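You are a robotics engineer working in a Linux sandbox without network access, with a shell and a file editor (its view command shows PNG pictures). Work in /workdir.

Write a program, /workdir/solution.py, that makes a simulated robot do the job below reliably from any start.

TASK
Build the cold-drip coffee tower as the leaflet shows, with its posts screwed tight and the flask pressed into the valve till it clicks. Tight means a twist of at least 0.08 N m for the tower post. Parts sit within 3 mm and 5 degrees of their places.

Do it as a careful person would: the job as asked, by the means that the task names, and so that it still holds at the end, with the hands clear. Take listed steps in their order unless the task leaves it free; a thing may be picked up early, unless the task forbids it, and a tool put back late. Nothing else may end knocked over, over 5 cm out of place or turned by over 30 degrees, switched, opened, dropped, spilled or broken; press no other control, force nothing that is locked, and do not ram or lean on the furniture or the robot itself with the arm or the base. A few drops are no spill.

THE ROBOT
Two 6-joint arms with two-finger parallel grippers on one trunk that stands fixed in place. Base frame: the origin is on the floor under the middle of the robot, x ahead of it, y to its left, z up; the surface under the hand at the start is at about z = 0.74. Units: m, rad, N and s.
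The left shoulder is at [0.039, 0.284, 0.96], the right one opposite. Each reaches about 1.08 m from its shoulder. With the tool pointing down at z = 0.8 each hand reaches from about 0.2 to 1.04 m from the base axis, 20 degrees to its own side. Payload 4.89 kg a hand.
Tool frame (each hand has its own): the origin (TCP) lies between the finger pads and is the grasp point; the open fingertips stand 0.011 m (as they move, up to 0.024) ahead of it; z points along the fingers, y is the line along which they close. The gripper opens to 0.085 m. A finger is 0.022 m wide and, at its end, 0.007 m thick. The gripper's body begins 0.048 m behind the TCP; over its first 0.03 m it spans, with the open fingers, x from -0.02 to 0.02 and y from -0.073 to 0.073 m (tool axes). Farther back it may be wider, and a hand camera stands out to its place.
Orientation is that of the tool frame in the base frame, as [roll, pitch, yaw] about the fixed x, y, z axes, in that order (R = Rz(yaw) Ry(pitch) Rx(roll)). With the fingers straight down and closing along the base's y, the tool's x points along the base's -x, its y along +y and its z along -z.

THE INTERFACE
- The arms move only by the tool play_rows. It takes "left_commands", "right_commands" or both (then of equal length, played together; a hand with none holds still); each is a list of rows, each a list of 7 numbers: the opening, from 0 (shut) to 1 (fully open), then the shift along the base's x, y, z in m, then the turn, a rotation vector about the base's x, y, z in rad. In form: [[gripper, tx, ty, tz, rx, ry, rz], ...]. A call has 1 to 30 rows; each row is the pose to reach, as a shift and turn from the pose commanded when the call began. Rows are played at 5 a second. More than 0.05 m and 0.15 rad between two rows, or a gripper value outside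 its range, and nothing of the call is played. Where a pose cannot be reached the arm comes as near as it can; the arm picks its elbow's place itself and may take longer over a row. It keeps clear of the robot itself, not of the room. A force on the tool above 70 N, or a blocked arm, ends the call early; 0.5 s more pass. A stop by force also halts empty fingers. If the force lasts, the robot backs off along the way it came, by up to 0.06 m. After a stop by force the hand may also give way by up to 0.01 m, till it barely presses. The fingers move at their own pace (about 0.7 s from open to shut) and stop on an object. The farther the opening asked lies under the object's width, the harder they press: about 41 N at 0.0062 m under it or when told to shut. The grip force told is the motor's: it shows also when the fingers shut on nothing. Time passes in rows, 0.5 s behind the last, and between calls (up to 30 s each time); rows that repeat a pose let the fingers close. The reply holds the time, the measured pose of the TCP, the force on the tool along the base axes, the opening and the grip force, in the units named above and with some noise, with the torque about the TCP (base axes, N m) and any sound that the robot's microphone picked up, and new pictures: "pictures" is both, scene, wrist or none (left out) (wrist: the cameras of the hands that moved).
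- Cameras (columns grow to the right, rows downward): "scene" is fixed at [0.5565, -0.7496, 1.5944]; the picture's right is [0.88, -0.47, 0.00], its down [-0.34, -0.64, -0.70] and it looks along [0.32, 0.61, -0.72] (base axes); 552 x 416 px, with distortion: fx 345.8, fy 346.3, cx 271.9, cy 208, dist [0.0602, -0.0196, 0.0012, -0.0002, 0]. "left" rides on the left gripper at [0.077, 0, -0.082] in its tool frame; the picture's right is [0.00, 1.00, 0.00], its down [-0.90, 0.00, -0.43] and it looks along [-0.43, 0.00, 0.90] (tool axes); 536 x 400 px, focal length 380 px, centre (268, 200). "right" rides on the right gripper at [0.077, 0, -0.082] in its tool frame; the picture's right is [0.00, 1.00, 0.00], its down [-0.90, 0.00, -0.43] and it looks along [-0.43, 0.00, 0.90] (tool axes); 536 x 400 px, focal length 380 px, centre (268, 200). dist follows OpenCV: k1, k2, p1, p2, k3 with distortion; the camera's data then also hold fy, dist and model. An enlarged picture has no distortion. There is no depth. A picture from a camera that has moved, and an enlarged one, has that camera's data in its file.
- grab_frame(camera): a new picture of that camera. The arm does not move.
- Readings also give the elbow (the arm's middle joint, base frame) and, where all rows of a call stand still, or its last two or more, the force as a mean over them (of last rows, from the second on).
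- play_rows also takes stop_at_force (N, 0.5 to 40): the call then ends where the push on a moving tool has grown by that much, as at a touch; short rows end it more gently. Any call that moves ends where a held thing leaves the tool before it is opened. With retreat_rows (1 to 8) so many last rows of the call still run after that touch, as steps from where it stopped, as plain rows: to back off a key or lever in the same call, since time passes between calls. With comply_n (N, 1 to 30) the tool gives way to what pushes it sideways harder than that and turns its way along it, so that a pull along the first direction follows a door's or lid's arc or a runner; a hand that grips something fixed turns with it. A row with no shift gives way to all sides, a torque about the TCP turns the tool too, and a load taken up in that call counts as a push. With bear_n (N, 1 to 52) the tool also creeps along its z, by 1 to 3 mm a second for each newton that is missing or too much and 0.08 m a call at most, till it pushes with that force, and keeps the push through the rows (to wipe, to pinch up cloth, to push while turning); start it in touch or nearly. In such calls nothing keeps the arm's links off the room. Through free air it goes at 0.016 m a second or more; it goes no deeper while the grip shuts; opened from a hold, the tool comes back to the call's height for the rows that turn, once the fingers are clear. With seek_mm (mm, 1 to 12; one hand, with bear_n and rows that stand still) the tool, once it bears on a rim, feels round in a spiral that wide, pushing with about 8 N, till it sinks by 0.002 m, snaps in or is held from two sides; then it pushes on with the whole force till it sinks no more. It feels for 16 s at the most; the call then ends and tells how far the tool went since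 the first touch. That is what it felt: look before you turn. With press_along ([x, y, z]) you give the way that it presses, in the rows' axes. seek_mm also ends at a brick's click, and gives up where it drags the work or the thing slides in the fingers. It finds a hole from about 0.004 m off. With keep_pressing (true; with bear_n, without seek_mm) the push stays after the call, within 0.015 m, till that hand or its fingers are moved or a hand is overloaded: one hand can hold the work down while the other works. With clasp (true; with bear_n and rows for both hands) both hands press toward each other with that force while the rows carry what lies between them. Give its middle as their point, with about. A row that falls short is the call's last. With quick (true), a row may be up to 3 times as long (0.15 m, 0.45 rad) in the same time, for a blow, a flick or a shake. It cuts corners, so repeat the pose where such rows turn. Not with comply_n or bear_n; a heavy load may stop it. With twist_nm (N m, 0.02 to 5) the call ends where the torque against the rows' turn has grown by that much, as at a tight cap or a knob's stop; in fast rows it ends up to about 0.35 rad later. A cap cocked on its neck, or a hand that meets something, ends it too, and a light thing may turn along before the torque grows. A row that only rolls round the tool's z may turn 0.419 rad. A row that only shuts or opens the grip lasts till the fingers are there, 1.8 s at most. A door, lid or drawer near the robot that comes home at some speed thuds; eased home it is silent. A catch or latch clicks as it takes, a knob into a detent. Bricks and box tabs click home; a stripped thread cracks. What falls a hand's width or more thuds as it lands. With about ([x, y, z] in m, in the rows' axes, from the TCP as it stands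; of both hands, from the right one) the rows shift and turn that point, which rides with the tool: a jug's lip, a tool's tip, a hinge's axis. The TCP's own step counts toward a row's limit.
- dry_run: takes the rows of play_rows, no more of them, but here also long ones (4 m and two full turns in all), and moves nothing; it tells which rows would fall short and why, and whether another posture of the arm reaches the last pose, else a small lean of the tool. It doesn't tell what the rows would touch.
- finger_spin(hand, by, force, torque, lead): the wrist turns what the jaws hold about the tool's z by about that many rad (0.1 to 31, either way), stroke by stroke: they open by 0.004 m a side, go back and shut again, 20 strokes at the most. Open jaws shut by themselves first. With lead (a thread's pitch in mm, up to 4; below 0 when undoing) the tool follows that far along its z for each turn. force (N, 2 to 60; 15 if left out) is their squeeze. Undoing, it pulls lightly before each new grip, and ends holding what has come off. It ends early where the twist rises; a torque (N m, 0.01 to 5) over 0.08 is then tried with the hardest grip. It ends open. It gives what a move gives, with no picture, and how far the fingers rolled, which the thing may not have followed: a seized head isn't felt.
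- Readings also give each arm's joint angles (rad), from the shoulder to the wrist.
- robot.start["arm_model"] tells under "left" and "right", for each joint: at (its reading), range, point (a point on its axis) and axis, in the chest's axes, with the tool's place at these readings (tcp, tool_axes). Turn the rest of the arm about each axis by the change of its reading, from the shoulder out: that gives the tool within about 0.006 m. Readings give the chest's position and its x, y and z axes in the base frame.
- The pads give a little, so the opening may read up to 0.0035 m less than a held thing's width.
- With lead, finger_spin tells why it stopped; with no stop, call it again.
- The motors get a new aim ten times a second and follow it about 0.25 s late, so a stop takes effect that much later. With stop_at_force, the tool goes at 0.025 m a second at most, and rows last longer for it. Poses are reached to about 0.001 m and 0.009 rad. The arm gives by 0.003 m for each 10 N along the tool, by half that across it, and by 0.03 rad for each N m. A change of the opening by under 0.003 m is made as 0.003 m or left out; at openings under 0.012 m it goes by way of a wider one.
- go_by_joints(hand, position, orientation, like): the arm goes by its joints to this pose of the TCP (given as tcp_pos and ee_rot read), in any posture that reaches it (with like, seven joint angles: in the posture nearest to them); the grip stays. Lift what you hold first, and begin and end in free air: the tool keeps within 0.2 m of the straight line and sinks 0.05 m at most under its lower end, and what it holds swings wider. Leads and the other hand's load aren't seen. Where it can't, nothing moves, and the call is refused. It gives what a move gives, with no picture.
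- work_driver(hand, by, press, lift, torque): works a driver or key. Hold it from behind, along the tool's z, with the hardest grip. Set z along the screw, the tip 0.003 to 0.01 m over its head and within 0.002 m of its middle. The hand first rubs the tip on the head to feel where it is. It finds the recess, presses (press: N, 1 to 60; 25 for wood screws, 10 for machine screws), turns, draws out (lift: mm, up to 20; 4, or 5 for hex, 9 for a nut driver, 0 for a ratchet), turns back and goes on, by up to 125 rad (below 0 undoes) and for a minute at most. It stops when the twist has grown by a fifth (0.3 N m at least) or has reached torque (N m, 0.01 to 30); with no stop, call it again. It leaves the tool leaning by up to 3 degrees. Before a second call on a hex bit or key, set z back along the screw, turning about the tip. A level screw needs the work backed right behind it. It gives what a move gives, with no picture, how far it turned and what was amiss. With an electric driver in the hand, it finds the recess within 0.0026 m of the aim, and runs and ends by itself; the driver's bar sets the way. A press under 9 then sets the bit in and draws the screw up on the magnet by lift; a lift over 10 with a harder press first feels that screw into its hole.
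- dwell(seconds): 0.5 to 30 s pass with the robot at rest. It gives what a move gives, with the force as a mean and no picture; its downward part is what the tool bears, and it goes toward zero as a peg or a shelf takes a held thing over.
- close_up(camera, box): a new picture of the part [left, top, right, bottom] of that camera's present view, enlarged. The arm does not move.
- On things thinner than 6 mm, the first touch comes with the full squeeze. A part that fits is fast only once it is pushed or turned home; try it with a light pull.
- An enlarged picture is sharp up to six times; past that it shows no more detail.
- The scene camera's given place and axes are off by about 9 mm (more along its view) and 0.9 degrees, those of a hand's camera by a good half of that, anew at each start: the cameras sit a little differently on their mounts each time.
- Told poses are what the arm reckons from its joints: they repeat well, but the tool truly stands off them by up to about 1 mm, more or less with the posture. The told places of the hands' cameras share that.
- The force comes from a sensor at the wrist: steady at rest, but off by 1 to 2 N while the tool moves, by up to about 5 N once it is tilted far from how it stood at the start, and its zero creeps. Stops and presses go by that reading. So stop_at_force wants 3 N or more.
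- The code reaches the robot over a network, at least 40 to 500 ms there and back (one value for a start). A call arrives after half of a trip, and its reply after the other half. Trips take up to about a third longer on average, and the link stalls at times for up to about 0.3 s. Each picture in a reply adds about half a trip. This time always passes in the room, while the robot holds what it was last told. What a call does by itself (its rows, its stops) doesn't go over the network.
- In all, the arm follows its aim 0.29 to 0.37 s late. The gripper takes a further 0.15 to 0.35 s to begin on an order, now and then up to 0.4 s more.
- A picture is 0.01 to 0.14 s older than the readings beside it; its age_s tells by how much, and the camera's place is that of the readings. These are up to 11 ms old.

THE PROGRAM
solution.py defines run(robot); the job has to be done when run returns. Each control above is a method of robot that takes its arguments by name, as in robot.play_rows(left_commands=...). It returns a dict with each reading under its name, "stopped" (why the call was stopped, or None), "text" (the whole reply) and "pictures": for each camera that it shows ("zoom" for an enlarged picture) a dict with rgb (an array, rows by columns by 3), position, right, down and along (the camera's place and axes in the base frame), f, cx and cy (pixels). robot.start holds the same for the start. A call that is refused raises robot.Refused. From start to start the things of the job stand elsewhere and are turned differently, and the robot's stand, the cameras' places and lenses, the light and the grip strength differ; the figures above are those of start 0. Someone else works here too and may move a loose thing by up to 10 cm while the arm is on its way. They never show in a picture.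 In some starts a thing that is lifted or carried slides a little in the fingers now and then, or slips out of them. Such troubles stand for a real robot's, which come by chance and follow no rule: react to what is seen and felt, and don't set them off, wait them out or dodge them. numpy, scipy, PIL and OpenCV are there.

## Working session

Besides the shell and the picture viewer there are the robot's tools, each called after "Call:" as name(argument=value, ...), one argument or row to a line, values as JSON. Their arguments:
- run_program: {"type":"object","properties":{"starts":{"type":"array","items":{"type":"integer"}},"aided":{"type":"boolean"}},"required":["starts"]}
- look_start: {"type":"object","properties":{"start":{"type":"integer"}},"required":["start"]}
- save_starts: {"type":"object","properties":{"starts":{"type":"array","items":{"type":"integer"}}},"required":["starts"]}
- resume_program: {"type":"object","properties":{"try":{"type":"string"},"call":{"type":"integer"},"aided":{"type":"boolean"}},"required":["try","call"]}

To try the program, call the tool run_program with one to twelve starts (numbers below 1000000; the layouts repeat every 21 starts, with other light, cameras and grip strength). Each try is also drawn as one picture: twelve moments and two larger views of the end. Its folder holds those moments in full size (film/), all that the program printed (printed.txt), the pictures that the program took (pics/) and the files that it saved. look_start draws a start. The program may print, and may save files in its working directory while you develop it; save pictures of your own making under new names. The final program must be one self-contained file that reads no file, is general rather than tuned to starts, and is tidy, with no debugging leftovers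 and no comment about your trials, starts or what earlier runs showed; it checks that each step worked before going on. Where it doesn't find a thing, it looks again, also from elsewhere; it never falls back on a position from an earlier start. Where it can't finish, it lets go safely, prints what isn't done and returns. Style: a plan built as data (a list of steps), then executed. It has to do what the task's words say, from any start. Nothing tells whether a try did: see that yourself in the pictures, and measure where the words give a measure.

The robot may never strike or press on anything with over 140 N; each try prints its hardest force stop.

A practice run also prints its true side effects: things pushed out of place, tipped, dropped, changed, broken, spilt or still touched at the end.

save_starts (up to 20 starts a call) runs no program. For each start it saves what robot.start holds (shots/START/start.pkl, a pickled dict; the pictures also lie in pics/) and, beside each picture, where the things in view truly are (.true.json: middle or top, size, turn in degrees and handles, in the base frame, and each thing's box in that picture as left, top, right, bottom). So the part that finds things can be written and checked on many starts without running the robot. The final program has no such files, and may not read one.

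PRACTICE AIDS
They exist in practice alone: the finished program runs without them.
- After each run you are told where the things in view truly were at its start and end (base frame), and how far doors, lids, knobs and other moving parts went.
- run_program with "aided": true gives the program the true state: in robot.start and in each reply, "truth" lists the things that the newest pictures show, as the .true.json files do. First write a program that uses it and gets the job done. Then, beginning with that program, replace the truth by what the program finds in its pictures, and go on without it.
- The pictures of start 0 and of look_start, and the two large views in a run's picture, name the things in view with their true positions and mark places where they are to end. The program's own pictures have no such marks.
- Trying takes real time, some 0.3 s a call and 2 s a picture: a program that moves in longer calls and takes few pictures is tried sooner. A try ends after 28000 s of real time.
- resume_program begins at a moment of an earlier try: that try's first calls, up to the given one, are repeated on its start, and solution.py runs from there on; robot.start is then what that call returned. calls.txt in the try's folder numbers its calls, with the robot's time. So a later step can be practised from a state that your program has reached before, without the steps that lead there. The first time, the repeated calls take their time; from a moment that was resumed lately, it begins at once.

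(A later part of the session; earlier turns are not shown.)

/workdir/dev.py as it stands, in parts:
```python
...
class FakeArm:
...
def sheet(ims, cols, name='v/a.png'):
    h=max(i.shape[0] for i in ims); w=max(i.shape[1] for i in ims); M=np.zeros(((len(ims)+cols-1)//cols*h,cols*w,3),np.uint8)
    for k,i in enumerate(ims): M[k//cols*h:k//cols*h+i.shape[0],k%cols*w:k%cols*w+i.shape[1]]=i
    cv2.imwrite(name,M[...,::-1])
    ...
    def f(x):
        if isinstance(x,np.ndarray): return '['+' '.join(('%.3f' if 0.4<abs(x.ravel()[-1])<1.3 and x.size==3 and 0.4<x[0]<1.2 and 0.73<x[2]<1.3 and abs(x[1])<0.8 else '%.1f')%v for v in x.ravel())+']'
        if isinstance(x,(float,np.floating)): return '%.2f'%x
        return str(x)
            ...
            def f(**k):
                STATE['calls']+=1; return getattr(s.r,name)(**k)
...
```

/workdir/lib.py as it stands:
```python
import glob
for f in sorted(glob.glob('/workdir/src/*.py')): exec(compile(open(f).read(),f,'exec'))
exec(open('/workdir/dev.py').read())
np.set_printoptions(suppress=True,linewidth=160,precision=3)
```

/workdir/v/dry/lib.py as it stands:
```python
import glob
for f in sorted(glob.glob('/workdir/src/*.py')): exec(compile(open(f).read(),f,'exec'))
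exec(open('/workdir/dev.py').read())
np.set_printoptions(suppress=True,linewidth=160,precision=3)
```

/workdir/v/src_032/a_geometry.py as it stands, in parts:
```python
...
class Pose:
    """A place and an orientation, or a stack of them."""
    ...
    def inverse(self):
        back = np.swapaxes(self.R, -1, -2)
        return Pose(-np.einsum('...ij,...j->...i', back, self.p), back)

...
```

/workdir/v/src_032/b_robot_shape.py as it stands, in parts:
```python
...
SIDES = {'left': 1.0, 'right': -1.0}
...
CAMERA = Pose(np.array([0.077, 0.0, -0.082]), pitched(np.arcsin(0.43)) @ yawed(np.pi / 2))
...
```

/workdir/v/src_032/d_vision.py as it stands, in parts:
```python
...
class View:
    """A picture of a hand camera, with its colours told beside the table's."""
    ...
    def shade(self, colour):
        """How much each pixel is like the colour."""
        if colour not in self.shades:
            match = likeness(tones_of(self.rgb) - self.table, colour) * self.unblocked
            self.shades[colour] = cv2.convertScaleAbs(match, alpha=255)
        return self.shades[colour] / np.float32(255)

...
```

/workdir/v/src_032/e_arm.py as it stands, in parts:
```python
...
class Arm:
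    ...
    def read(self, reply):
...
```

Call:
run_program(
  starts=[20,43,44,46,48,50,53,55,56,59],
)

```text
start 20: the program ran to its end; ended at 1593 s after 582 calls; force stops 0; side effects: none; picture: runs/032_start20/film.png
truly, at the start (base frame, m): weighted tower base middle [0.888, 0.178, 0.752], turned -76.0 degrees; brass finial middle [0.791, -0.018, 0.751], turned 34.0 degrees; brass finial middle [0.743, -0.108, 0.751], turned -119.0 degrees; brass finial middle [0.742, 0.06, 0.751], turned -100.0 degrees; large cup holder middle [0.649, 0.296, 0.747], turned 112.0 degrees; small cup holder middle [0.658, 0.572, 0.747], turned -121.0 degrees; glass carafe middle [0.659, -0.097, 0.79], turned 132.0 degrees; china funnel middle [0.87, -0.02, 0.751], turned -72.0 degrees; grounds cup middle [0.826, -0.277, 0.789], turned 100.0 degrees; drip spreader middle [0.748, -0.382, 0.762], turned -124.0 degrees; drip valve middle [0.601, -0.406, 0.766], turned 156.0 degrees; flask lid middle [0.843, -0.128, 0.75], turned 81.0 degrees; tower post middle [0.84, 0.487, 0.894], turned -70.0 degrees; tower post middle [0.859, 0.435, 0.894], turned -70.0 degrees; tower post middle [0.878, 0.383, 0.894], turned -70.0 degrees; water flask middle [0.64, -0.246, 0.781], turned -82.0 degrees
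truly, at the end (base frame, m): weighted tower base middle [0.666, 0.055, 0.752], turned -85.0 degrees; brass finial middle [0.74, 0.061, 1.053], turned 40.0 degrees; brass finial middle [0.635, -0.012, 1.053], turned -107.0 degrees; brass finial middle [0.624, 0.115, 1.053], turned -91.0 degrees; large cup holder middle [0.656, 0.07, 0.899], turned 35.0 degrees; small cup holder middle [0.659, 0.038, 1.034], turned 155.0 degrees; glass carafe middle [0.667, 0.054, 0.808], turned -174.0 degrees; china funnel middle [0.666, 0.055, 0.861], turned -66.0 degrees; grounds cup middle [0.667, 0.055, 0.937], turned 129.0 degrees; drip spreader middle [0.667, 0.056, 0.983], turned -89.0 degrees; drip valve middle [0.667, 0.055, 1.043], turned -165.0 degrees; flask lid middle [0.668, 0.056, 1.176], turned 93.0 degrees; tower post middle [0.624, 0.115, 0.905], turned -101.0 degrees; tower post middle [0.74, 0.061, 0.905], turned -89.0 degrees; tower post middle [0.635, -0.012, 0.905], turned -102.0 degrees; water flask middle [0.667, 0.055, 1.112], turned -95.0 degrees
put the carafe in the recess: the carafe slipped out of the fingers

start 43: the program ran to its end; ended at 1566 s after 562 calls; force stops 0; side effects: none; picture: runs/032_start43/film.png
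truly, at the start (base frame, m): weighted tower base middle [0.798, 0.078, 0.752], turned 96.0 degrees; brass finial middle [0.744, -0.295, 0.751], turned -103.0 degrees; brass finial middle [0.937, -0.277, 0.751], turned 40.0 degrees; brass finial middle [0.826, -0.346, 0.751], turned -35.0 degrees; large cup holder middle [0.739, 0.299, 0.747], turned -90.0 degrees; small cup holder middle [0.809, 0.649, 0.747], turned -7.0 degrees; glass carafe middle [0.863, -0.083, 0.79], turned 84.0 degrees; china funnel middle [0.694, -0.144, 0.751], turned 137.0 degrees; grounds cup middle [0.742, -0.382, 0.789], turned 58.0 degrees; drip spreader middle [0.647, 0.082, 0.762], turned -7.0 degrees; drip valve middle [1.041, 0.069, 0.766], turned 29.0 degrees; flask lid middle [0.973, -0.11, 0.75], turned -127.0 degrees; tower post middle [0.891, 0.45, 0.894], turned -56.0 degrees; tower post middle [0.922, 0.405, 0.894], turned -56.0 degrees; tower post middle [0.953, 0.359, 0.894], turned -56.0 degrees; water flask middle [0.825, -0.203, 0.808], turned -71.0 degrees
truly, at the end (base frame, m): weighted tower base middle [0.711, -0.02, 0.752], turned 91.0 degrees; brass finial middle [0.746, 0.045, 1.053], turned -77.0 degrees; brass finial middle [0.637, -0.022, 1.053], turned 63.0 degrees; brass finial middle [0.749, -0.083, 1.053], turned -15.0 degrees; large cup holder middle [0.72, -0.036, 0.899], turned -149.0 degrees; small cup holder middle [0.719, -0.003, 1.034], turned -28.0 degrees; glass carafe middle [0.711, -0.019, 0.808], turned 70.0 degrees; china funnel middle [0.711, -0.02, 0.861], turned 146.0 degrees; grounds cup middle [0.71, -0.021, 0.937], turned 87.0 degrees; drip spreader middle [0.71, -0.021, 0.983], turned -13.0 degrees; drip valve middle [0.71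, -0.02, 1.043], turned 18.0 degrees; flask lid middle [0.711, -0.019, 1.176], turned -118.0 degrees; tower post middle [0.637, -0.022, 0.905], turned -93.0 degrees; tower post middle [0.746, 0.045, 0.905], turned -82.0 degrees; tower post middle [0.749, -0.083, 0.905], turned -87.0 degrees; water flask middle [0.71, -0.02, 1.112], turned -59.0 degrees
set the base in its place: the carafe is not where it was

start 44: the program ran to its end; ended at 960 s after 240 calls; force stops 0; side effects: none; picture: runs/032_start44/film.png
truly, at the start (base frame, m): weighted tower base middle [0.786, -0.04, 0.752], turned 176.0 degrees; brass finial middle [0.916, 0.072, 0.751], turned -172.0 degrees; brass finial middle [0.63, -0.06, 0.751], turned 66.0 degrees; brass finial middle [0.741, -0.499, 0.751], turned -53.0 degrees; large cup holder middle [0.658, 0.165, 0.747], turned -97.0 degrees; small cup holder middle [0.661, 0.373, 0.747], turned 112.0 degrees; glass carafe middle [0.63, -0.229, 0.79], turned -68.0 degrees; china funnel middle [0.737, -0.236, 0.751], turned 117.0 degrees; grounds cup middle [0.624, -0.422, 0.789], turned 159.0 degrees; drip spreader middle [0.839, -0.41, 0.762], turned 155.0 degrees; drip valve middle [0.747, -0.336, 0.766], turned 42.0 degrees; flask lid middle [0.93, -0.466, 0.75], turned 85.0 degrees; tower post middle [0.941, 0.256, 0.894], turned -124.0 degrees; tower post middle [0.911, 0.21, 0.894], turned -124.0 degrees; tower post middle [0.88, 0.164, 0.894], turned -124.0 degrees; water flask middle [0.943, -0.271, 0.781], turned -44.0 degrees
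truly, at the end (base frame, m): weighted tower base middle [0.786, -0.04, 0.752], turned 176.0 degrees; brass finial middle [0.916, 0.072, 0.751], turned -172.0 degrees; brass finial middle [0.63, -0.06, 0.751], turned 66.0 degrees; brass finial middle [0.741, -0.499, 0.751], turned -53.0 degrees; large cup holder middle [0.658, 0.165, 0.747], turned -97.0 degrees; small cup holder middle [0.661, 0.373, 0.747], turned 112.0 degrees; glass carafe middle [0.63, -0.229, 0.79], turned -68.0 degrees; china funnel middle [0.737, -0.236, 0.751], turned 117.0 degrees; grounds cup middle [0.624, -0.422, 0.789], turned 159.0 degrees; drip spreader middle [0.839, -0.41, 0.762], turned 155.0 degrees; drip valve middle [0.747, -0.336, 0.766], turned 42.0 degrees; flask lid middle [0.93, -0.466, 0.75], turned 85.0 degrees; tower post middle [0.941, 0.256, 0.894], turned -124.0 degrees; tower post middle [0.911, 0.21, 0.894], turned -124.0 degrees; tower post middle [0.88, 0.164, 0.894], turned -124.0 degrees; water flask middle [0.943, -0.271, 0.781], turned -44.0 degrees
find the parts: not in view: carafe, cup, funnel, spreader
find the parts: not in view: carafe, funnel, spreader
find the parts: not in view: carafe, cup, funnel, spreader, block
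find the parts: not in view: carafe, cup, funnel, spreader
find the parts: not in view: flask, carafe, cup, funnel, spreader
find the parts: not in view: carafe, cup, funnel, spreader
find the parts: not in view: carafe, cup, funnel, spreader
not done: find the parts; set the base in its place; stand the first post in its hole; screw the first post tight; stand the second post in its hole; screw the second post tight; stand the third post in its hole; screw the third post tight; put the carafe in the recess; put the funnel on the carafe; slide the large holder down the posts; put the cup in the large holder; lay the spreader in the cup; check the funnel under the cup; put the small holder on the posts; cap the first post; cap the second post; cap the third post; put the valve in the small holder; check the funnel once more; press the flask into the valve till it clicks; put the lid on the flask; move the hands clear

start 46: the program ran to its end; ended at 1416 s after 517 calls; force stops 0; side effects: none; picture: runs/032_start46/film.png
truly, at the start (base frame, m): weighted tower base middle [0.795, 0.004, 0.752], turned -100.0 degrees; brass finial middle [0.951, -0.259, 0.751], turned 46.0 degrees; brass finial middle [0.844, -0.4, 0.751], turned 136.0 degrees; brass finial middle [0.88, -0.326, 0.751], turned 89.0 degrees; large cup holder middle [0.662, 0.255, 0.747], turned -90.0 degrees; small cup holder middle [0.676, 0.452, 0.747], turned 156.0 degrees; glass carafe middle [0.609, -0.141, 0.79], turned 164.0 degrees; china funnel middle [0.615, 0.087, 0.751], turned 37.0 degrees; grounds cup middle [0.636, -0.452, 0.789], turned -177.0 degrees; drip spreader middle [0.767, -0.17, 0.762], turned -26.0 degrees; drip valve middle [0.848, -0.261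, 0.766], turned -40.0 degrees; flask lid middle [0.957, -0.072, 0.75], turned 172.0 degrees; tower post middle [0.931, 0.336, 0.894], turned -122.0 degrees; tower post middle [0.902, 0.289, 0.894], turned -122.0 degrees; tower post middle [0.873, 0.242, 0.894], turned -122.0 degrees; water flask middle [0.632, -0.312, 0.781], turned 115.0 degrees
truly, at the end (base frame, m): weighted tower base middle [0.704, -0.011, 0.752], turned -107.0 degrees; brass finial middle [0.775, -0.032, 1.053], turned 57.0 degrees; brass finial middle [0.688, 0.062, 1.053], turned 171.0 degrees; brass finial middle [0.649, -0.061, 1.053], turned 129.0 degrees; large cup holder middle [0.722, -0.016, 0.899], turned -107.0 degrees; small cup holder middle [0.69, -0.023, 1.034], turned 133.0 degrees; glass carafe middle [0.704, -0.011, 0.808], turned 175.0 degrees; china funnel middle [0.703, -0.011, 0.861], turned 26.0 degrees; grounds cup middle [0.704, -0.01, 0.937], turned -139.0 degrees; drip spreader middle [0.703, -0.01, 0.983], turned -11.0 degrees; drip valve middle [0.704, -0.011, 1.043], turned -19.0 degrees; flask lid middle [0.704, -0.011, 1.176], turned -179.0 degrees; tower post middle [0.775, -0.033, 0.905], turned -145.0 degrees; tower post middle [0.649, -0.061, 0.905], turned -143.0 degrees; tower post middle [0.688, 0.062, 0.905], turned -121.0 degrees; water flask middle [0.704, -0.011, 1.112], turned 171.0 degrees
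put the carafe in the recess: the spreader is not where it was
put the funnel on the carafe: the fingers met something on their way to the funnel

start 48: the program ran to its end; ended at 1472 s after 540 calls; force stops 1, the hardest at 70 N; side effects: none; picture: runs/032_start48/film.png
truly, at the start (base frame, m): weighted tower base middle [0.76, 0.1, 0.752], turned -90.0 degrees; brass finial middle [0.931, 0.127, 0.751], turned -126.0 degrees; brass finial middle [0.84, 0.239, 0.751], turned 56.0 degrees; brass finial middle [0.62, 0.015, 0.751], turned -155.0 degrees; large cup holder middle [0.675, 0.318, 0.747], turned -22.0 degrees; small cup holder middle [0.648, 0.619, 0.747], turned 38.0 degrees; glass carafe middle [0.602, 0.135, 0.79], turned 78.0 degrees; china funnel middle [0.638, -0.24, 0.751], turned 7.0 degrees; grounds cup middle [0.622, -0.382, 0.789], turned 41.0 degrees; drip spreader middle [0.9, -0.118, 0.762], turned 68.0 degrees; drip valve middle [0.632, -0.137, 0.766], turned -7.0 degrees; flask lid middle [0.815, -0.118, 0.75], turned 69.0 degrees; tower post middle [0.891, 0.423, 0.894], turned -57.0 degrees; tower post middle [0.921, 0.377, 0.894], turned -57.0 degrees; tower post middle [0.95, 0.331, 0.894], turned -57.0 degrees; water flask middle [0.809, -0.38, 0.781], turned 102.0 degrees
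truly, at the end (base frame, m): weighted tower base middle [0.691, -0.001, 0.752], turned -92.0 degrees; brass finial middle [0.765, -0.004, 1.053], turned -141.0 degrees; brass finial middle [0.656, 0.064, 1.053], turned 41.0 degrees; brass finial middle [0.651, -0.064, 1.053], turned -162.0 degrees; large cup holder middle [0.71, -0.002, 0.899], turned -92.0 degrees; small cup holder middle [0.682, 0.015, 1.034], turned 28.0 degrees; glass carafe middle [0.691, -0.001, 0.808], turned 65.0 degrees; china funnel middle [0.69, 0.0, 0.861], turned 23.0 degrees; grounds cup middle [0.692, -0.001, 0.937], turned 75.0 degrees; drip spreader middle [0.691, -0.001, 0.983], turned 80.0 degrees; drip valve middle [0.691, -0.001, 1.043], turned 2.0 degrees; flask lid middle [0.691, 0.0, 1.176], turned 80.0 degrees; tower post middle [0.656, 0.064, 0.905], turned -94.0 degrees; tower post middle [0.765, -0.004, 0.905], turned -90.0 degrees; tower post middle [0.651, -0.064, 0.905], turned 26.0 degrees; water flask middle [0.691, -0.001, 1.112], turned 175.0 degrees
stand the first post in its hole: the post has turned in the fingers
while getting clear: the post slipped out of the fingers
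stand the second post in its hole: the post is not where it was

start 50: the program ran to its end; ended at 1643 s after 658 calls; force stops 0; side effects: none; picture: runs/032_start50/film.png
truly, at the start (base frame, m): weighted tower base middle [0.9, 0.033, 0.752], turned -76.0 degrees; brass finial middle [0.703, -0.18, 0.751], turned 120.0 degrees; brass finial middle [0.632, 0.037, 0.751], turned -27.0 degrees; brass finial middle [0.904, -0.218, 0.751], turned -123.0 degrees; large cup holder middle [0.656, 0.241, 0.747], turned 20.0 degrees; small cup holder middle [0.692, 0.498, 0.747], turned 137.0 degrees; glass carafe middle [0.613, -0.112, 0.79], turned -43.0 degrees; china funnel middle [0.641, -0.39, 0.751], turned -90.0 degrees; grounds cup middle [0.781, -0.479, 0.789], turned -167.0 degrees; drip spreader middle [0.726, -0.015, 0.762], turned 141.0 degrees; drip valve middle [0.925, -0.125, 0.766], turned 109.0 degrees; flask lid middle [0.914, -0.289, 0.75], turned 41.0 degrees; tower post middle [0.885, 0.37, 0.894], turned -97.0 degrees; tower post middle [0.878, 0.315, 0.894], turned -97.0 degrees; tower post middle [0.872, 0.261, 0.894], turned -97.0 degrees; water flask middle [0.622, -0.314, 0.781], turned -51.0 degrees
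truly, at the end (base frame, m): weighted tower base middle [0.669, 0.036, 0.752], turned -83.0 degrees; brass finial middle [0.625, 0.095, 1.053], turned 145.0 degrees; brass finial middle [0.743, 0.045, 1.053], turned -49.0 degrees; brass finial middle [0.64, -0.032, 1.053], turned -117.0 degrees; large cup holder middle [0.658, 0.051, 0.899], turned 37.0 degrees; small cup holder middle [0.662, 0.019, 1.034], turned 157.0 degrees; glass carafe middle [0.67, 0.036, 0.808], turned -33.0 degrees; china funnel middle [0.676, 0.037, 0.868], turned -53.0 degrees; grounds cup middle [0.669, 0.035, 0.937], turned -124.0 degrees; drip spreader middle [0.67, 0.036, 0.983], turned 144.0 degrees; drip valve middle [0.67, 0.036, 1.043], turned 124.0 degrees; flask lid middle [0.669, 0.036, 1.176], turned 65.0 degrees; tower post middle [0.743, 0.045, 0.905], turned -119.0 degrees; tower post middle [0.64, -0.032, 0.905], turned -120.0 degrees; tower post middle [0.625, 0.095, 0.905], turned -107.0 degrees; water flask middle [0.67, 0.036, 1.112], turned 69.0 degrees
put the funnel on the carafe: the funnel slipped out of the fingers
put the funnel on the carafe: the funnel slipped out of the fingers
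slide the large holder down the posts: the large holder slipped out of the fingers

start 53: the program ran to its end; ended at 1422 s after 515 calls; force stops 0; side effects: none; picture: runs/032_start53/film.png
truly, at the start (base frame, m): weighted tower base middle [0.868, 0.01, 0.752], turned 87.0 degrees; brass finial middle [0.658, -0.468, 0.751], turned -73.0 degrees; brass finial middle [0.72, -0.113, 0.751], turned 134.0 degrees; brass finial middle [0.702, -0.056, 0.751], turned -78.0 degrees; large cup holder middle [0.662, 0.253, 0.747], turned -102.0 degrees; small cup holder middle [0.748, 0.487, 0.747], turned -4.0 degrees; glass carafe middle [0.61, -0.097, 0.79], turned 144.0 degrees; china funnel middle [0.63, -0.24, 0.751], turned 109.0 degrees; grounds cup middle [0.911, -0.379, 0.789], turned 134.0 degrees; drip spreader middle [0.726, -0.268, 0.762], turned 161.0 degrees; drip valve middle [0.87, -0.197, 0.766], turned 142.0 degrees; flask lid middle [0.889, -0.284, 0.75], turned -177.0 degrees; tower post middle [0.941, 0.319, 0.894], turned -117.0 degrees; tower post middle [0.916, 0.269, 0.894], turned -117.0 degrees; tower post middle [0.892, 0.22, 0.894], turned -117.0 degrees; water flask middle [0.726, -0.373, 0.808], turned -83.0 degrees
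truly, at the end (base frame, m): weighted tower base middle [0.659, 0.054, 0.752], turned 77.0 degrees; brass finial middle [0.68, -0.017, 1.053], turned -32.0 degrees; brass finial middle [0.587, 0.071, 1.053], turned 159.0 degrees; brass finial middle [0.71, 0.108, 1.053], turned -66.0 degrees; large cup holder middle [0.664, 0.036, 0.899], turned -163.0 degrees; small cup holder middle [0.672, 0.068, 1.034], turned -43.0 degrees; glass carafe middle [0.66, 0.054, 0.808], turned 153.0 degrees; china funnel middle [0.659, 0.054, 0.861], turned 132.0 degrees; grounds cup middle [0.659, 0.054, 0.937], turned 173.0 degrees; drip spreader middle [0.659, 0.053, 0.983], turned -173.0 degrees; drip valve middle [0.66, 0.054, 1.043], turned 162.0 degrees; flask lid middle [0.66, 0.054, 1.176], turned -152.0 degrees; tower post middle [0.587, 0.071, 0.905], turned -134.0 degrees; tower post middle [0.71, 0.108, 0.905], turned -126.0 degrees; tower post middle [0.681, -0.017, 0.905], turned -131.0 degrees; water flask middle [0.66, 0.054, 1.112], turned -48.0 degrees
put the cup in the large holder: the cup is not where it was

start 55: the program ran to its end; ended at 1561 s after 548 calls; force stops 0; side effects: none; picture: runs/032_start55/film.png
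truly, at the start (base frame, m): weighted tower base middle [0.844, -0.135, 0.752], turned -104.0 degrees; brass finial middle [0.598, -0.155, 0.751], turned 50.0 degrees; brass finial middle [0.907, -0.504, 0.751], turned -179.0 degrees; brass finial middle [0.672, -0.211, 0.751], turned -93.0 degrees; large cup holder middle [0.659, 0.126, 0.747], turned 10.0 degrees; small cup holder middle [0.749, 0.329, 0.747], turned 37.0 degrees; glass carafe middle [0.651, -0.075, 0.79], turned -22.0 degrees; china funnel middle [0.773, -0.505, 0.751], turned -44.0 degrees; grounds cup middle [0.656, -0.498, 0.789], turned -140.0 degrees; drip spreader middle [0.65, -0.37, 0.762], turned 50.0 degrees; drip valve middle [0.669, -0.271, 0.766], turned -7.0 degrees; flask lid middle [0.75, -0.349, 0.75], turned -118.0 degrees; tower post middle [0.85, 0.146, 0.894], turned -88.0 degrees; tower post middle [0.852, 0.091, 0.894], turned -88.0 degrees; tower post middle [0.854, 0.036, 0.894], turned -88.0 degrees; water flask middle [0.866, -0.377, 0.808], turned -59.0 degrees
truly, at the end (base frame, m): weighted tower base middle [0.691, -0.054, 0.752], turned -107.0 degrees; brass finial middle [0.675, 0.018, 1.053], turned 54.0 degrees; brass finial middle [0.637, -0.104, 1.053], turned -149.0 degrees; brass finial middle [0.762, -0.076, 1.053], turned -80.0 degrees; large cup holder middle [0.688, -0.036, 0.899], turned 13.0 degrees; small cup holder middle [0.687, -0.035, 1.034], turned 13.0 degrees; glass carafe middle [0.691, -0.054, 0.808], turned -16.0 degrees; china funnel middle [0.69, -0.054, 0.861], turned 14.0 degrees; grounds cup middle [0.691, -0.054, 0.937], turned -102.0 degrees; drip spreader middle [0.691, -0.054, 0.983], turned 77.0 degrees; drip valve middle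 [0.691, -0.054, 1.043], turned 11.0 degrees; flask lid middle [0.691, -0.054, 1.176], turned -92.0 degrees; tower post middle [0.675, 0.018, 0.905], turned -108.0 degrees; tower post middle [0.762, -0.075, 0.905], turned -104.0 degrees; tower post middle [0.637, -0.104, 0.905], turned -92.0 degrees; water flask middle [0.691, -0.054, 1.112], turned -34.0 degrees
put the funnel on the carafe: the spreader is not where it was
put the cup in the large holder: the cup slipped out of the fingers
put the cup in the large holder: the cup slipped out of the fingers

start 56: the program ran to its end; ended at 1516 s after 584 calls; force stops 0; side effects: none; picture: runs/032_start56/film.png
truly, at the start (base frame, m): weighted tower base middle [0.944, 0.017, 0.752], turned -91.0 degrees; brass finial middle [0.657, 0.001, 0.751], turned 58.0 degrees; brass finial middle [0.635, -0.176, 0.751], turned -134.0 degrees; brass finial middle [0.884, -0.132, 0.751], turned -29.0 degrees; large cup holder middle [0.649, 0.232, 0.747], turned -92.0 degrees; small cup holder middle [0.684, 0.441, 0.747], turned 124.0 degrees; glass carafe middle [0.696, 0.083, 0.79], turned -90.0 degrees; china funnel middle [0.674, -0.083, 0.751], turned 111.0 degrees; grounds cup middle [0.726, -0.171, 0.789], turned 93.0 degrees; drip spreader middle [0.956, -0.285, 0.762], turned 165.0 degrees; drip valve middle [0.661, -0.296, 0.766], turned -43.0 degrees; flask lid middle [0.852, -0.218, 0.75], turned 79.0 degrees; tower post middle [0.874, 0.391, 0.894], turned -104.0 degrees; tower post middle [0.861, 0.337, 0.894], turned -104.0 degrees; tower post middle [0.847, 0.284, 0.894], turned -104.0 degrees; water flask middle [0.771, -0.419, 0.808], turned -121.0 degrees
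truly, at the end (base frame, m): weighted tower base middle [0.699, -0.022, 0.752], turned -95.0 degrees; brass finial middle [0.657, -0.082, 1.053], turned 43.0 degrees; brass finial middle [0.773, -0.029, 1.053], turned -130.0 degrees; brass finial middle [0.668, 0.045, 1.053], turned -10.0 degrees; large cup holder middle [0.718, -0.023, 0.899], turned -95.0 degrees; small cup holder middle [0.689, -0.037, 1.034], turned 144.0 degrees; glass carafe middle [0.699, -0.022, 0.808], turned -100.0 degrees; china funnel middle [0.7, -0.023, 0.861], turned 114.0 degrees; grounds cup middle [0.7, -0.022, 0.937], turned 106.0 degrees; drip spreader middle [0.7, -0.022, 0.983], turned -180.0 degrees; drip valve middle [0.699, -0.023, 1.043], turned -18.0 degrees; flask lid middle [0.7, -0.022, 1.176], turned 94.0 degrees; tower post middle [0.656, -0.082, 0.905], turned -141.0 degrees; tower post middle [0.669, 0.045, 0.905], turned -130.0 degrees; tower post middle [0.773, -0.029, 0.905], turned -130.0 degrees; water flask middle [0.699, -0.023, 1.112], turned -86.0 degrees
set the base in its place: the fingers did not close on the carafe
set the base in its place: the spreader is not where it was
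set the base in its place: the funnel slipped out of the fingers

start 59: the program ran to its end; ended at 1605 s after 542 calls; force stops 0; side effects: none; picture: runs/032_start59/film.png
truly, at the start (base frame, m): weighted tower base middle [0.751, 0.098, 0.752], turned -86.0 degrees; brass finial middle [0.945, 0.151, 0.751], turned 29.0 degrees; brass finial middle [0.882, 0.092, 0.751], turned 3.0 degrees; brass finial middle [0.835, -0.232, 0.751], turned 87.0 degrees; large cup holder middle [0.69, 0.357, 0.747], turned -85.0 degrees; small cup holder middle [0.789, 0.6, 0.747], turned -110.0 degrees; glass carafe middle [0.706, -0.171, 0.79], turned 143.0 degrees; china funnel middle [0.591, 0.164, 0.751], turned 155.0 degrees; grounds cup middle [0.611, -0.3, 0.789], turned 176.0 degrees; drip spreader middle [0.847, -0.081, 0.762], turned -83.0 degrees; drip valve middle [0.903, -0.237, 0.766], turned -68.0 degrees; flask lid middle [0.951, 0.041, 0.75], turned -173.0 degrees; tower post middle [0.845, 0.394, 0.894], turned -71.0 degrees; tower post middle [0.863, 0.342, 0.894], turned -71.0 degrees; tower post middle [0.88, 0.29, 0.894], turned -71.0 degrees; water flask middle [0.718, -0.299, 0.808], turned -65.0 degrees
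truly, at the end (base frame, m): weighted tower base middle [0.676, 0.035, 0.752], turned -90.0 degrees; brass finial middle [0.945, 0.151, 0.751], turned 29.0 degrees; brass finial middle [0.882, 0.092, 0.751], turned 3.0 degrees; brass finial middle [0.835, -0.232, 0.751], turned 87.0 degrees; large cup holder middle [0.689, 0.398, 0.747], turned -92.0 degrees; small cup holder middle [0.789, 0.6, 0.747], turned -110.0 degrees; glass carafe middle [0.676, 0.036, 0.808], turned 158.0 degrees; china funnel middle [0.636, 0.064, 0.79], turned -145.0 degrees; grounds cup middle [0.67, 0.235, 0.789], turned -141.0 degrees; drip spreader middle [0.774, 0.204, 0.762], turned -51.0 degrees; drip valve middle [0.903, -0.237, 0.766], turned -68.0 degrees; flask lid middle [0.951, 0.041, 0.75], turned -173.0 degrees; tower post middle [0.639, -0.029, 0.905], turned -105.0 degrees; tower post middle [0.64, 0.1, 0.905], turned -93.0 degrees; tower post middle [0.75, 0.035, 0.905], turned -88.0 degrees; water flask middle [0.718, -0.299, 0.808], turned -65.0 degrees
check the funnel under the cup: the funnel has left its place
put the funnel on the carafe: no grip takes the funnel to its place
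put the funnel on the carafe: no grip takes the funnel to its place
check the funnel under the cup: the funnel has left its place
put the funnel on the carafe: no clear way for the left arm
put the funnel on the carafe: no grip takes the funnel to its place
put the funnel on the carafe: no grip takes the funnel to its place
not done: put the funnel on the carafe; slide the large holder down the posts; put the cup in the large holder; lay the spreader in the cup; check the funnel under the cup; put the small holder on the posts; cap the first post; cap the second post; cap the third post; put the valve in the small holder; check the funnel once more; press the flask into the valve till it clicks; put the lid on the flask; move the hands clear
```

```bash
cd /workdir; ls runs/032_start44 runs/032_start50 | head -30; ls runs/032_start44/pics | head -8; ls runs/032_start50/pics | wc -l; cat runs/032_start44/pics/$(ls runs/032_start44/pics | grep json | sed -n 5p) | head -40; head -20 runs/032_start50/calls.txt | cut -c1-200
```

```text
runs/032_start44:
calls.txt
film
film.png
pics
printed.txt
solution.py

runs/032_start50:
calls.txt
film
film.png
pics
printed.txt
solution.py
000_left.json
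000_left.png
000_right.json
000_right.png
000_scene.json
000_scene.png
006_left.json
006_left.png
300
{"position": [0.5219, 0.1307, 1.2207], "right": [0.0009, 1.0, -0.0011], "down": [0.9027, -0.0004, 0.4303], "along": [0.4303, -0.0013, -0.9027], "f": 380.3, "cx": 268.0, "cy": 200.0, "age_s": 0.053}1 1.1 s play_rows
2 2.6 s play_rows
3 5.9 s play_rows
4 8.4 s play_rows
5 9.2 s play_rows
6 12.6 s play_rows
7 13.5 s play_rows
8 18.3 s play_rows
9 20.5 s play_rows
10 21.4 s play_rows
11 24.7 s play_rows
12 25.6 s play_rows
13 29.8 s play_rows
14 32.9 s play_rows
15 33.7 s play_rows
16 37.1 s play_rows
17 38.0 s play_rows
18 42.7 s play_rows
19 44.8 s play_rows
20 45.7 s play_rows
```

View /workdir/runs/032_start44/film.png

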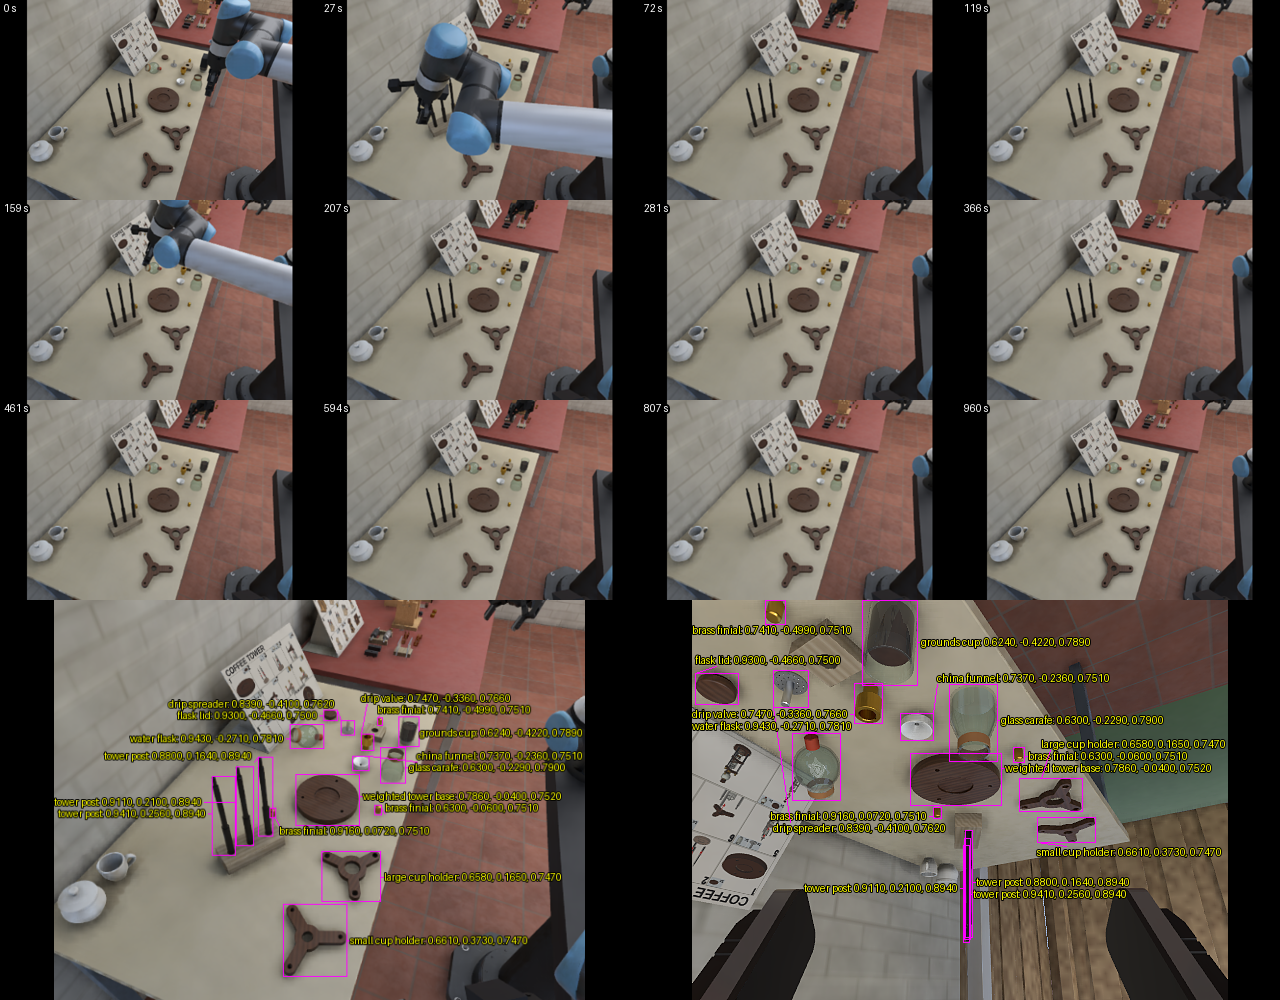

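```bash
cd /workdir; export OMP_NUM_THREADS=1; cat >> lib.py <<'EOF'
import json,os
def pic_view(f,arms,width=0.085):
    j=json.load(open(f[:-4]+'.json')); side=f[:-4].split('_')[-1]; a=arms[side]
    cam=Pose(np.array(j['position']),Rotation.from_matrix(np.array([j['right'],j['down'],j['along']]).T).as_matrix())
    a.pose=cam@CAMERA.inverse(); a.width=width; j['rgb']=cv2.imread(f)[...,::-1].copy()
    v=View(a,j); v.raw=j['rgb']; v.name=f.split('/')[-1][:-4]; return v
def pic_files(d): return [f for f in sorted(glob.glob(d+'/pics/*.png')) if not f.split('/')[-1].startswith('000')]
EOF
cat > v/e.py <<'EOF'
import sys
exec(open('lib.py').read())
arms={s:FakeArm(s) for s in SIDES}
vs=[pic_view(f,arms) for f in pic_files('runs/032_start44')[:8]]
for v in vs: print(v.name,v.table,v.arm.table_tint)
ims=[v.raw[::-1,::-1] for v in vs]+[np.dstack([v.shade('table'),v.shade('glass'),v.shade('white')])[::-1,::-1]*255 for v in vs[4:]]
sheet([cv2.resize(np.uint8(i),None,fx=.75,fy=.75,interpolation=cv2.INTER_AREA) for i in ims],4)
EOF
rm -f v/a.png; python3 v/e.py
```

```text
006_left [ 5.053  0.046 -0.091] [ 0.045 -0.083]
009_left [ 5.101  0.052 -0.103] [ 0.045 -0.083]
013_left [ 5.135  0.054 -0.102] [ 0.045 -0.083]
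016_left [ 5.084  0.046 -0.09 ] [ 0.045 -0.083]
020_right [ 5.571  0.    -0.   ] [ 0. -0.]
023_right [ 5.571  0.    -0.   ] [ 0. -0.]
027_right [ 5.571 -0.    -0.   ] [ 0. -0.]
030_right [ 5.571 -0.    -0.   ] [ 0. -0.]
```

View /workdir/v/a.png

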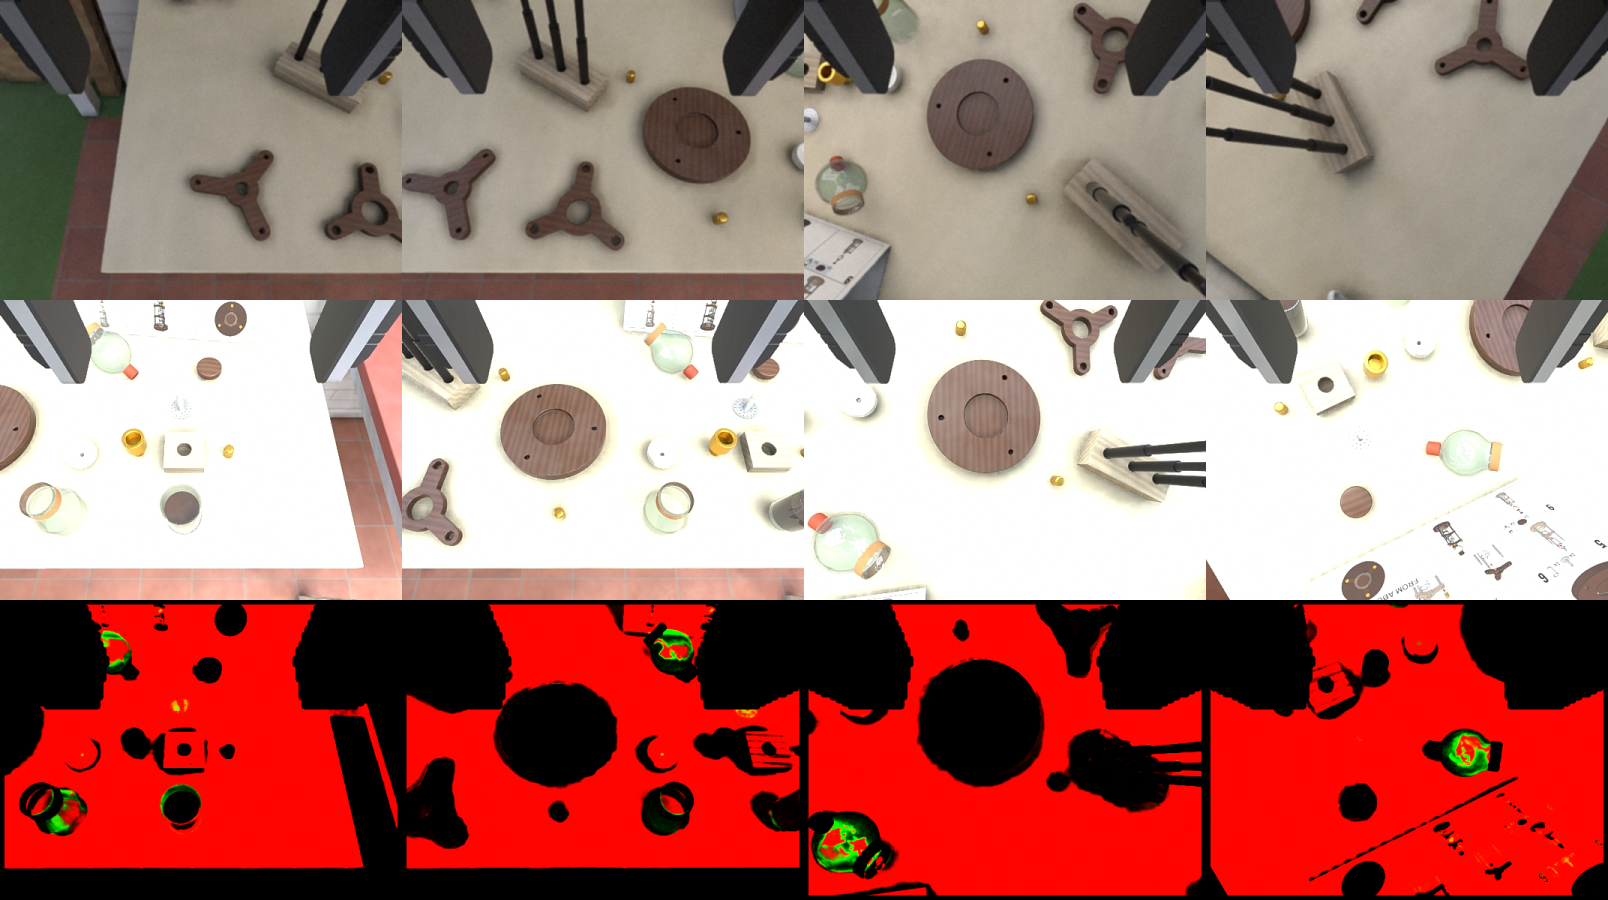

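```bash
cd /workdir; ls shots | sort -n | tr '\n' ' '; du -sh shots; cat > v/cam.py <<'EOF'
import sys,glob,cv2,numpy as np
rows=[]
for d in sys.argv[1:]:
    o=[]
    for side in ('left','right','scene'):
        f=glob.glob(d+'/pics/000_%s.png'%side)
        if not f: continue
        im=cv2.imread(f[0]).astype(float); m=im[90:280,130:-130] if side!='scene' else im
        hp=cv2.GaussianBlur(im.mean(2),(0,0),1.2)-im.mean(2)
        o.append('%s %s sat%.2f n%.1f'%(side[0],np.percentile(m,70,axis=(0,1))[::-1].round().astype(int),(m.max(2)>=253).mean(),np.median(np.abs(hp))*1.5))
    print(d.split('/')[-1],*o,sep=' | ')
EOF
python3 v/cam.py runs/032_start*
```

```text
0 1 2 3 4 5 6 7 8 9 10 11 12 13 14 15 16 17 18 19 56M	shots
032_start20 | l [140 142 125] sat0.00 n1.3 | r [128 126 110] sat0.00 n1.7 | s [145 139 124] sat0.00 n1.7
032_start43 | l [186 181 157] sat0.00 n1.0 | r [152 146 123] sat0.00 n0.7 | s [151 149 134] sat0.00 n2.1
032_start44 | l [173 164 148] sat0.00 n1.7 | r [255 255 255] sat0.81 n0.5 | s [127 128 122] sat0.00 n2.1
032_start46 | l [177 177 155] sat0.00 n1.7 | r [195 176 142] sat0.00 n0.9 | s [166 157 136] sat0.00 n1.4
032_start48 | l [161 152 128] sat0.00 n1.7 | r [175 160 130] sat0.00 n1.5 | s [143 144 127] sat0.00 n1.5
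032_start50 | l [195 182 154] sat0.00 n1.3 | r [174 158 128] sat0.00 n1.2 | s [158 147 126] sat0.00 n1.6
032_start53 | l [185 179 161] sat0.00 n1.4 | r [151 135 111] sat0.00 n2.2 | s [142 139 126] sat0.00 n1.6
032_start55 | l [163 149 127] sat0.00 n1.0 | r [147 137 113] sat0.00 n1.0 | s [153 148 129] sat0.00 n1.7
032_start56 | l [172 159 135] sat0.00 n1.7 | r [163 149 126] sat0.00 n0.9 | s [180 173 152] sat0.00 n2.2
032_start59 | l [161 154 131] sat0.00 n1.6 | r [142 135 111] sat0.00 n1.5 | s [130 136 128] sat0.00 n1.7
```

Call:
save_starts(
  starts=[1000,1001,1002,1003,1004,1005,1006,1007,1008,1009,1010,1011,1012,1013,1014,1015,1016,1017,1018,1019],
)

```text
shots/1000: start.pkl, pics/000_scene.true.json, pics/000_right.true.json, pics/000_left.true.json
shots/1001: start.pkl, pics/000_scene.true.json, pics/000_right.true.json, pics/000_left.true.json
shots/1002: start.pkl, pics/000_scene.true.json, pics/000_right.true.json, pics/000_left.true.json
shots/1003: start.pkl, pics/000_scene.true.json, pics/000_right.true.json, pics/000_left.true.json
shots/1004: start.pkl, pics/000_scene.true.json, pics/000_right.true.json, pics/000_left.true.json
shots/1005: start.pkl, pics/000_scene.true.json, pics/000_right.true.json, pics/000_left.true.json
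shots/1006: start.pkl, pics/000_scene.true.json, pics/000_right.true.json, pics/000_left.true.json
shots/1007: start.pkl, pics/000_scene.true.json, pics/000_right.true.json, pics/000_left.true.json
shots/1008: start.pkl, pics/000_scene.true.json, pics/000_right.true.json, pics/000_left.true.json
shots/1009: start.pkl, pics/000_scene.true.json, pics/000_right.true.json, pics/000_left.true.json
shots/1010: start.pkl, pics/000_scene.true.json, pics/000_right.true.json, pics/000_left.true.json
shots/1011: start.pkl, pics/000_scene.true.json, pics/000_right.true.json, pics/000_left.true.json
shots/1012: start.pkl, pics/000_scene.true.json, pics/000_right.true.json, pics/000_left.true.json
shots/1013: start.pkl, pics/000_scene.true.json, pics/000_right.true.json, pics/000_left.true.json
shots/1014: start.pkl, pics/000_scene.true.json, pics/000_right.true.json, pics/000_left.true.json
shots/1015: start.pkl, pics/000_scene.true.json, pics/000_right.true.json, pics/000_left.true.json
shots/1016: start.pkl, pics/000_scene.true.json, pics/000_right.true.json, pics/000_left.true.json
shots/1017: start.pkl, pics/000_scene.true.json, pics/000_right.true.json, pics/000_left.true.json
shots/1018: start.pkl, pics/000_scene.true.json, pics/000_right.true.json, pics/000_left.true.json
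shots/1019: start.pkl, pics/000_scene.true.json, pics/000_right.true.json, pics/000_left.true.json
```

Call:
save_starts(
  starts=[1020,1021,1022,1023,1024,1025,1026,1027,1028,1029,1030,1031,1032,1033,1034,1035,1036,1037,1038,1039],
)

```text
shots/1020: start.pkl, pics/000_scene.true.json, pics/000_right.true.json, pics/000_left.true.json
shots/1021: start.pkl, pics/000_scene.true.json, pics/000_right.true.json, pics/000_left.true.json
shots/1022: start.pkl, pics/000_scene.true.json, pics/000_right.true.json, pics/000_left.true.json
shots/1023: start.pkl, pics/000_scene.true.json, pics/000_right.true.json, pics/000_left.true.json
shots/1024: start.pkl, pics/000_scene.true.json, pics/000_right.true.json, pics/000_left.true.json
shots/1025: start.pkl, pics/000_scene.true.json, pics/000_right.true.json, pics/000_left.true.json
shots/1026: start.pkl, pics/000_scene.true.json, pics/000_right.true.json, pics/000_left.true.json
shots/1027: start.pkl, pics/000_scene.true.json, pics/000_right.true.json, pics/000_left.true.json
shots/1028: start.pkl, pics/000_scene.true.json, pics/000_right.true.json, pics/000_left.true.json
shots/1029: start.pkl, pics/000_scene.true.json, pics/000_right.true.json, pics/000_left.true.json
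shots/1030: start.pkl, pics/000_scene.true.json, pics/000_right.true.json, pics/000_left.true.json
shots/1031: start.pkl, pics/000_scene.true.json, pics/000_right.true.json, pics/000_left.true.json
shots/1032: start.pkl, pics/000_scene.true.json, pics/000_right.true.json, pics/000_left.true.json
shots/1033: start.pkl, pics/000_scene.true.json, pics/000_right.true.json, pics/000_left.true.json
shots/1034: start.pkl, pics/000_scene.true.json, pics/000_right.true.json, pics/000_left.true.json
shots/1035: start.pkl, pics/000_scene.true.json, pics/000_right.true.json, pics/000_left.true.json
shots/1036: start.pkl, pics/000_scene.true.json, pics/000_right.true.json, pics/000_left.true.json
shots/1037: start.pkl, pics/000_scene.true.json, pics/000_right.true.json, pics/000_left.true.json
shots/1038: start.pkl, pics/000_scene.true.json, pics/000_right.true.json, pics/000_left.true.json
shots/1039: start.pkl, pics/000_scene.true.json, pics/000_right.true.json, pics/000_left.true.json
```

Call:
save_starts(
  starts=[1040,1041,1042,1043,1044,1045,1046,1047,1048,1049,1050,1051,1052,1053,1054,1055,1056,1057,1058,1059],
)

```text
shots/1040: start.pkl, pics/000_scene.true.json, pics/000_right.true.json, pics/000_left.true.json
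shots/1041: start.pkl, pics/000_scene.true.json, pics/000_right.true.json, pics/000_left.true.json
shots/1042: start.pkl, pics/000_scene.true.json, pics/000_right.true.json, pics/000_left.true.json
shots/1043: start.pkl, pics/000_scene.true.json, pics/000_right.true.json, pics/000_left.true.json
shots/1044: start.pkl, pics/000_scene.true.json, pics/000_right.true.json, pics/000_left.true.json
shots/1045: start.pkl, pics/000_scene.true.json, pics/000_right.true.json, pics/000_left.true.json
shots/1046: start.pkl, pics/000_scene.true.json, pics/000_right.true.json, pics/000_left.true.json
shots/1047: start.pkl, pics/000_scene.true.json, pics/000_right.true.json, pics/000_left.true.json
shots/1048: start.pkl, pics/000_scene.true.json, pics/000_right.true.json, pics/000_left.true.json
shots/1049: start.pkl, pics/000_scene.true.json, pics/000_right.true.json, pics/000_left.true.json
shots/1050: start.pkl, pics/000_scene.true.json, pics/000_right.true.json, pics/000_left.true.json
shots/1051: start.pkl, pics/000_scene.true.json, pics/000_right.true.json, pics/000_left.true.json
shots/1052: start.pkl, pics/000_scene.true.json, pics/000_right.true.json, pics/000_left.true.json
shots/1053: start.pkl, pics/000_scene.true.json, pics/000_right.true.json, pics/000_left.true.json
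shots/1054: start.pkl, pics/000_scene.true.json, pics/000_right.true.json, pics/000_left.true.json
shots/1055: start.pkl, pics/000_scene.true.json, pics/000_right.true.json, pics/000_left.true.json
shots/1056: start.pkl, pics/000_scene.true.json, pics/000_right.true.json, pics/000_left.true.json
shots/1057: start.pkl, pics/000_scene.true.json, pics/000_right.true.json, pics/000_left.true.json
shots/1058: start.pkl, pics/000_scene.true.json, pics/000_right.true.json, pics/000_left.true.json
shots/1059: start.pkl, pics/000_scene.true.json, pics/000_right.true.json, pics/000_left.true.json
```

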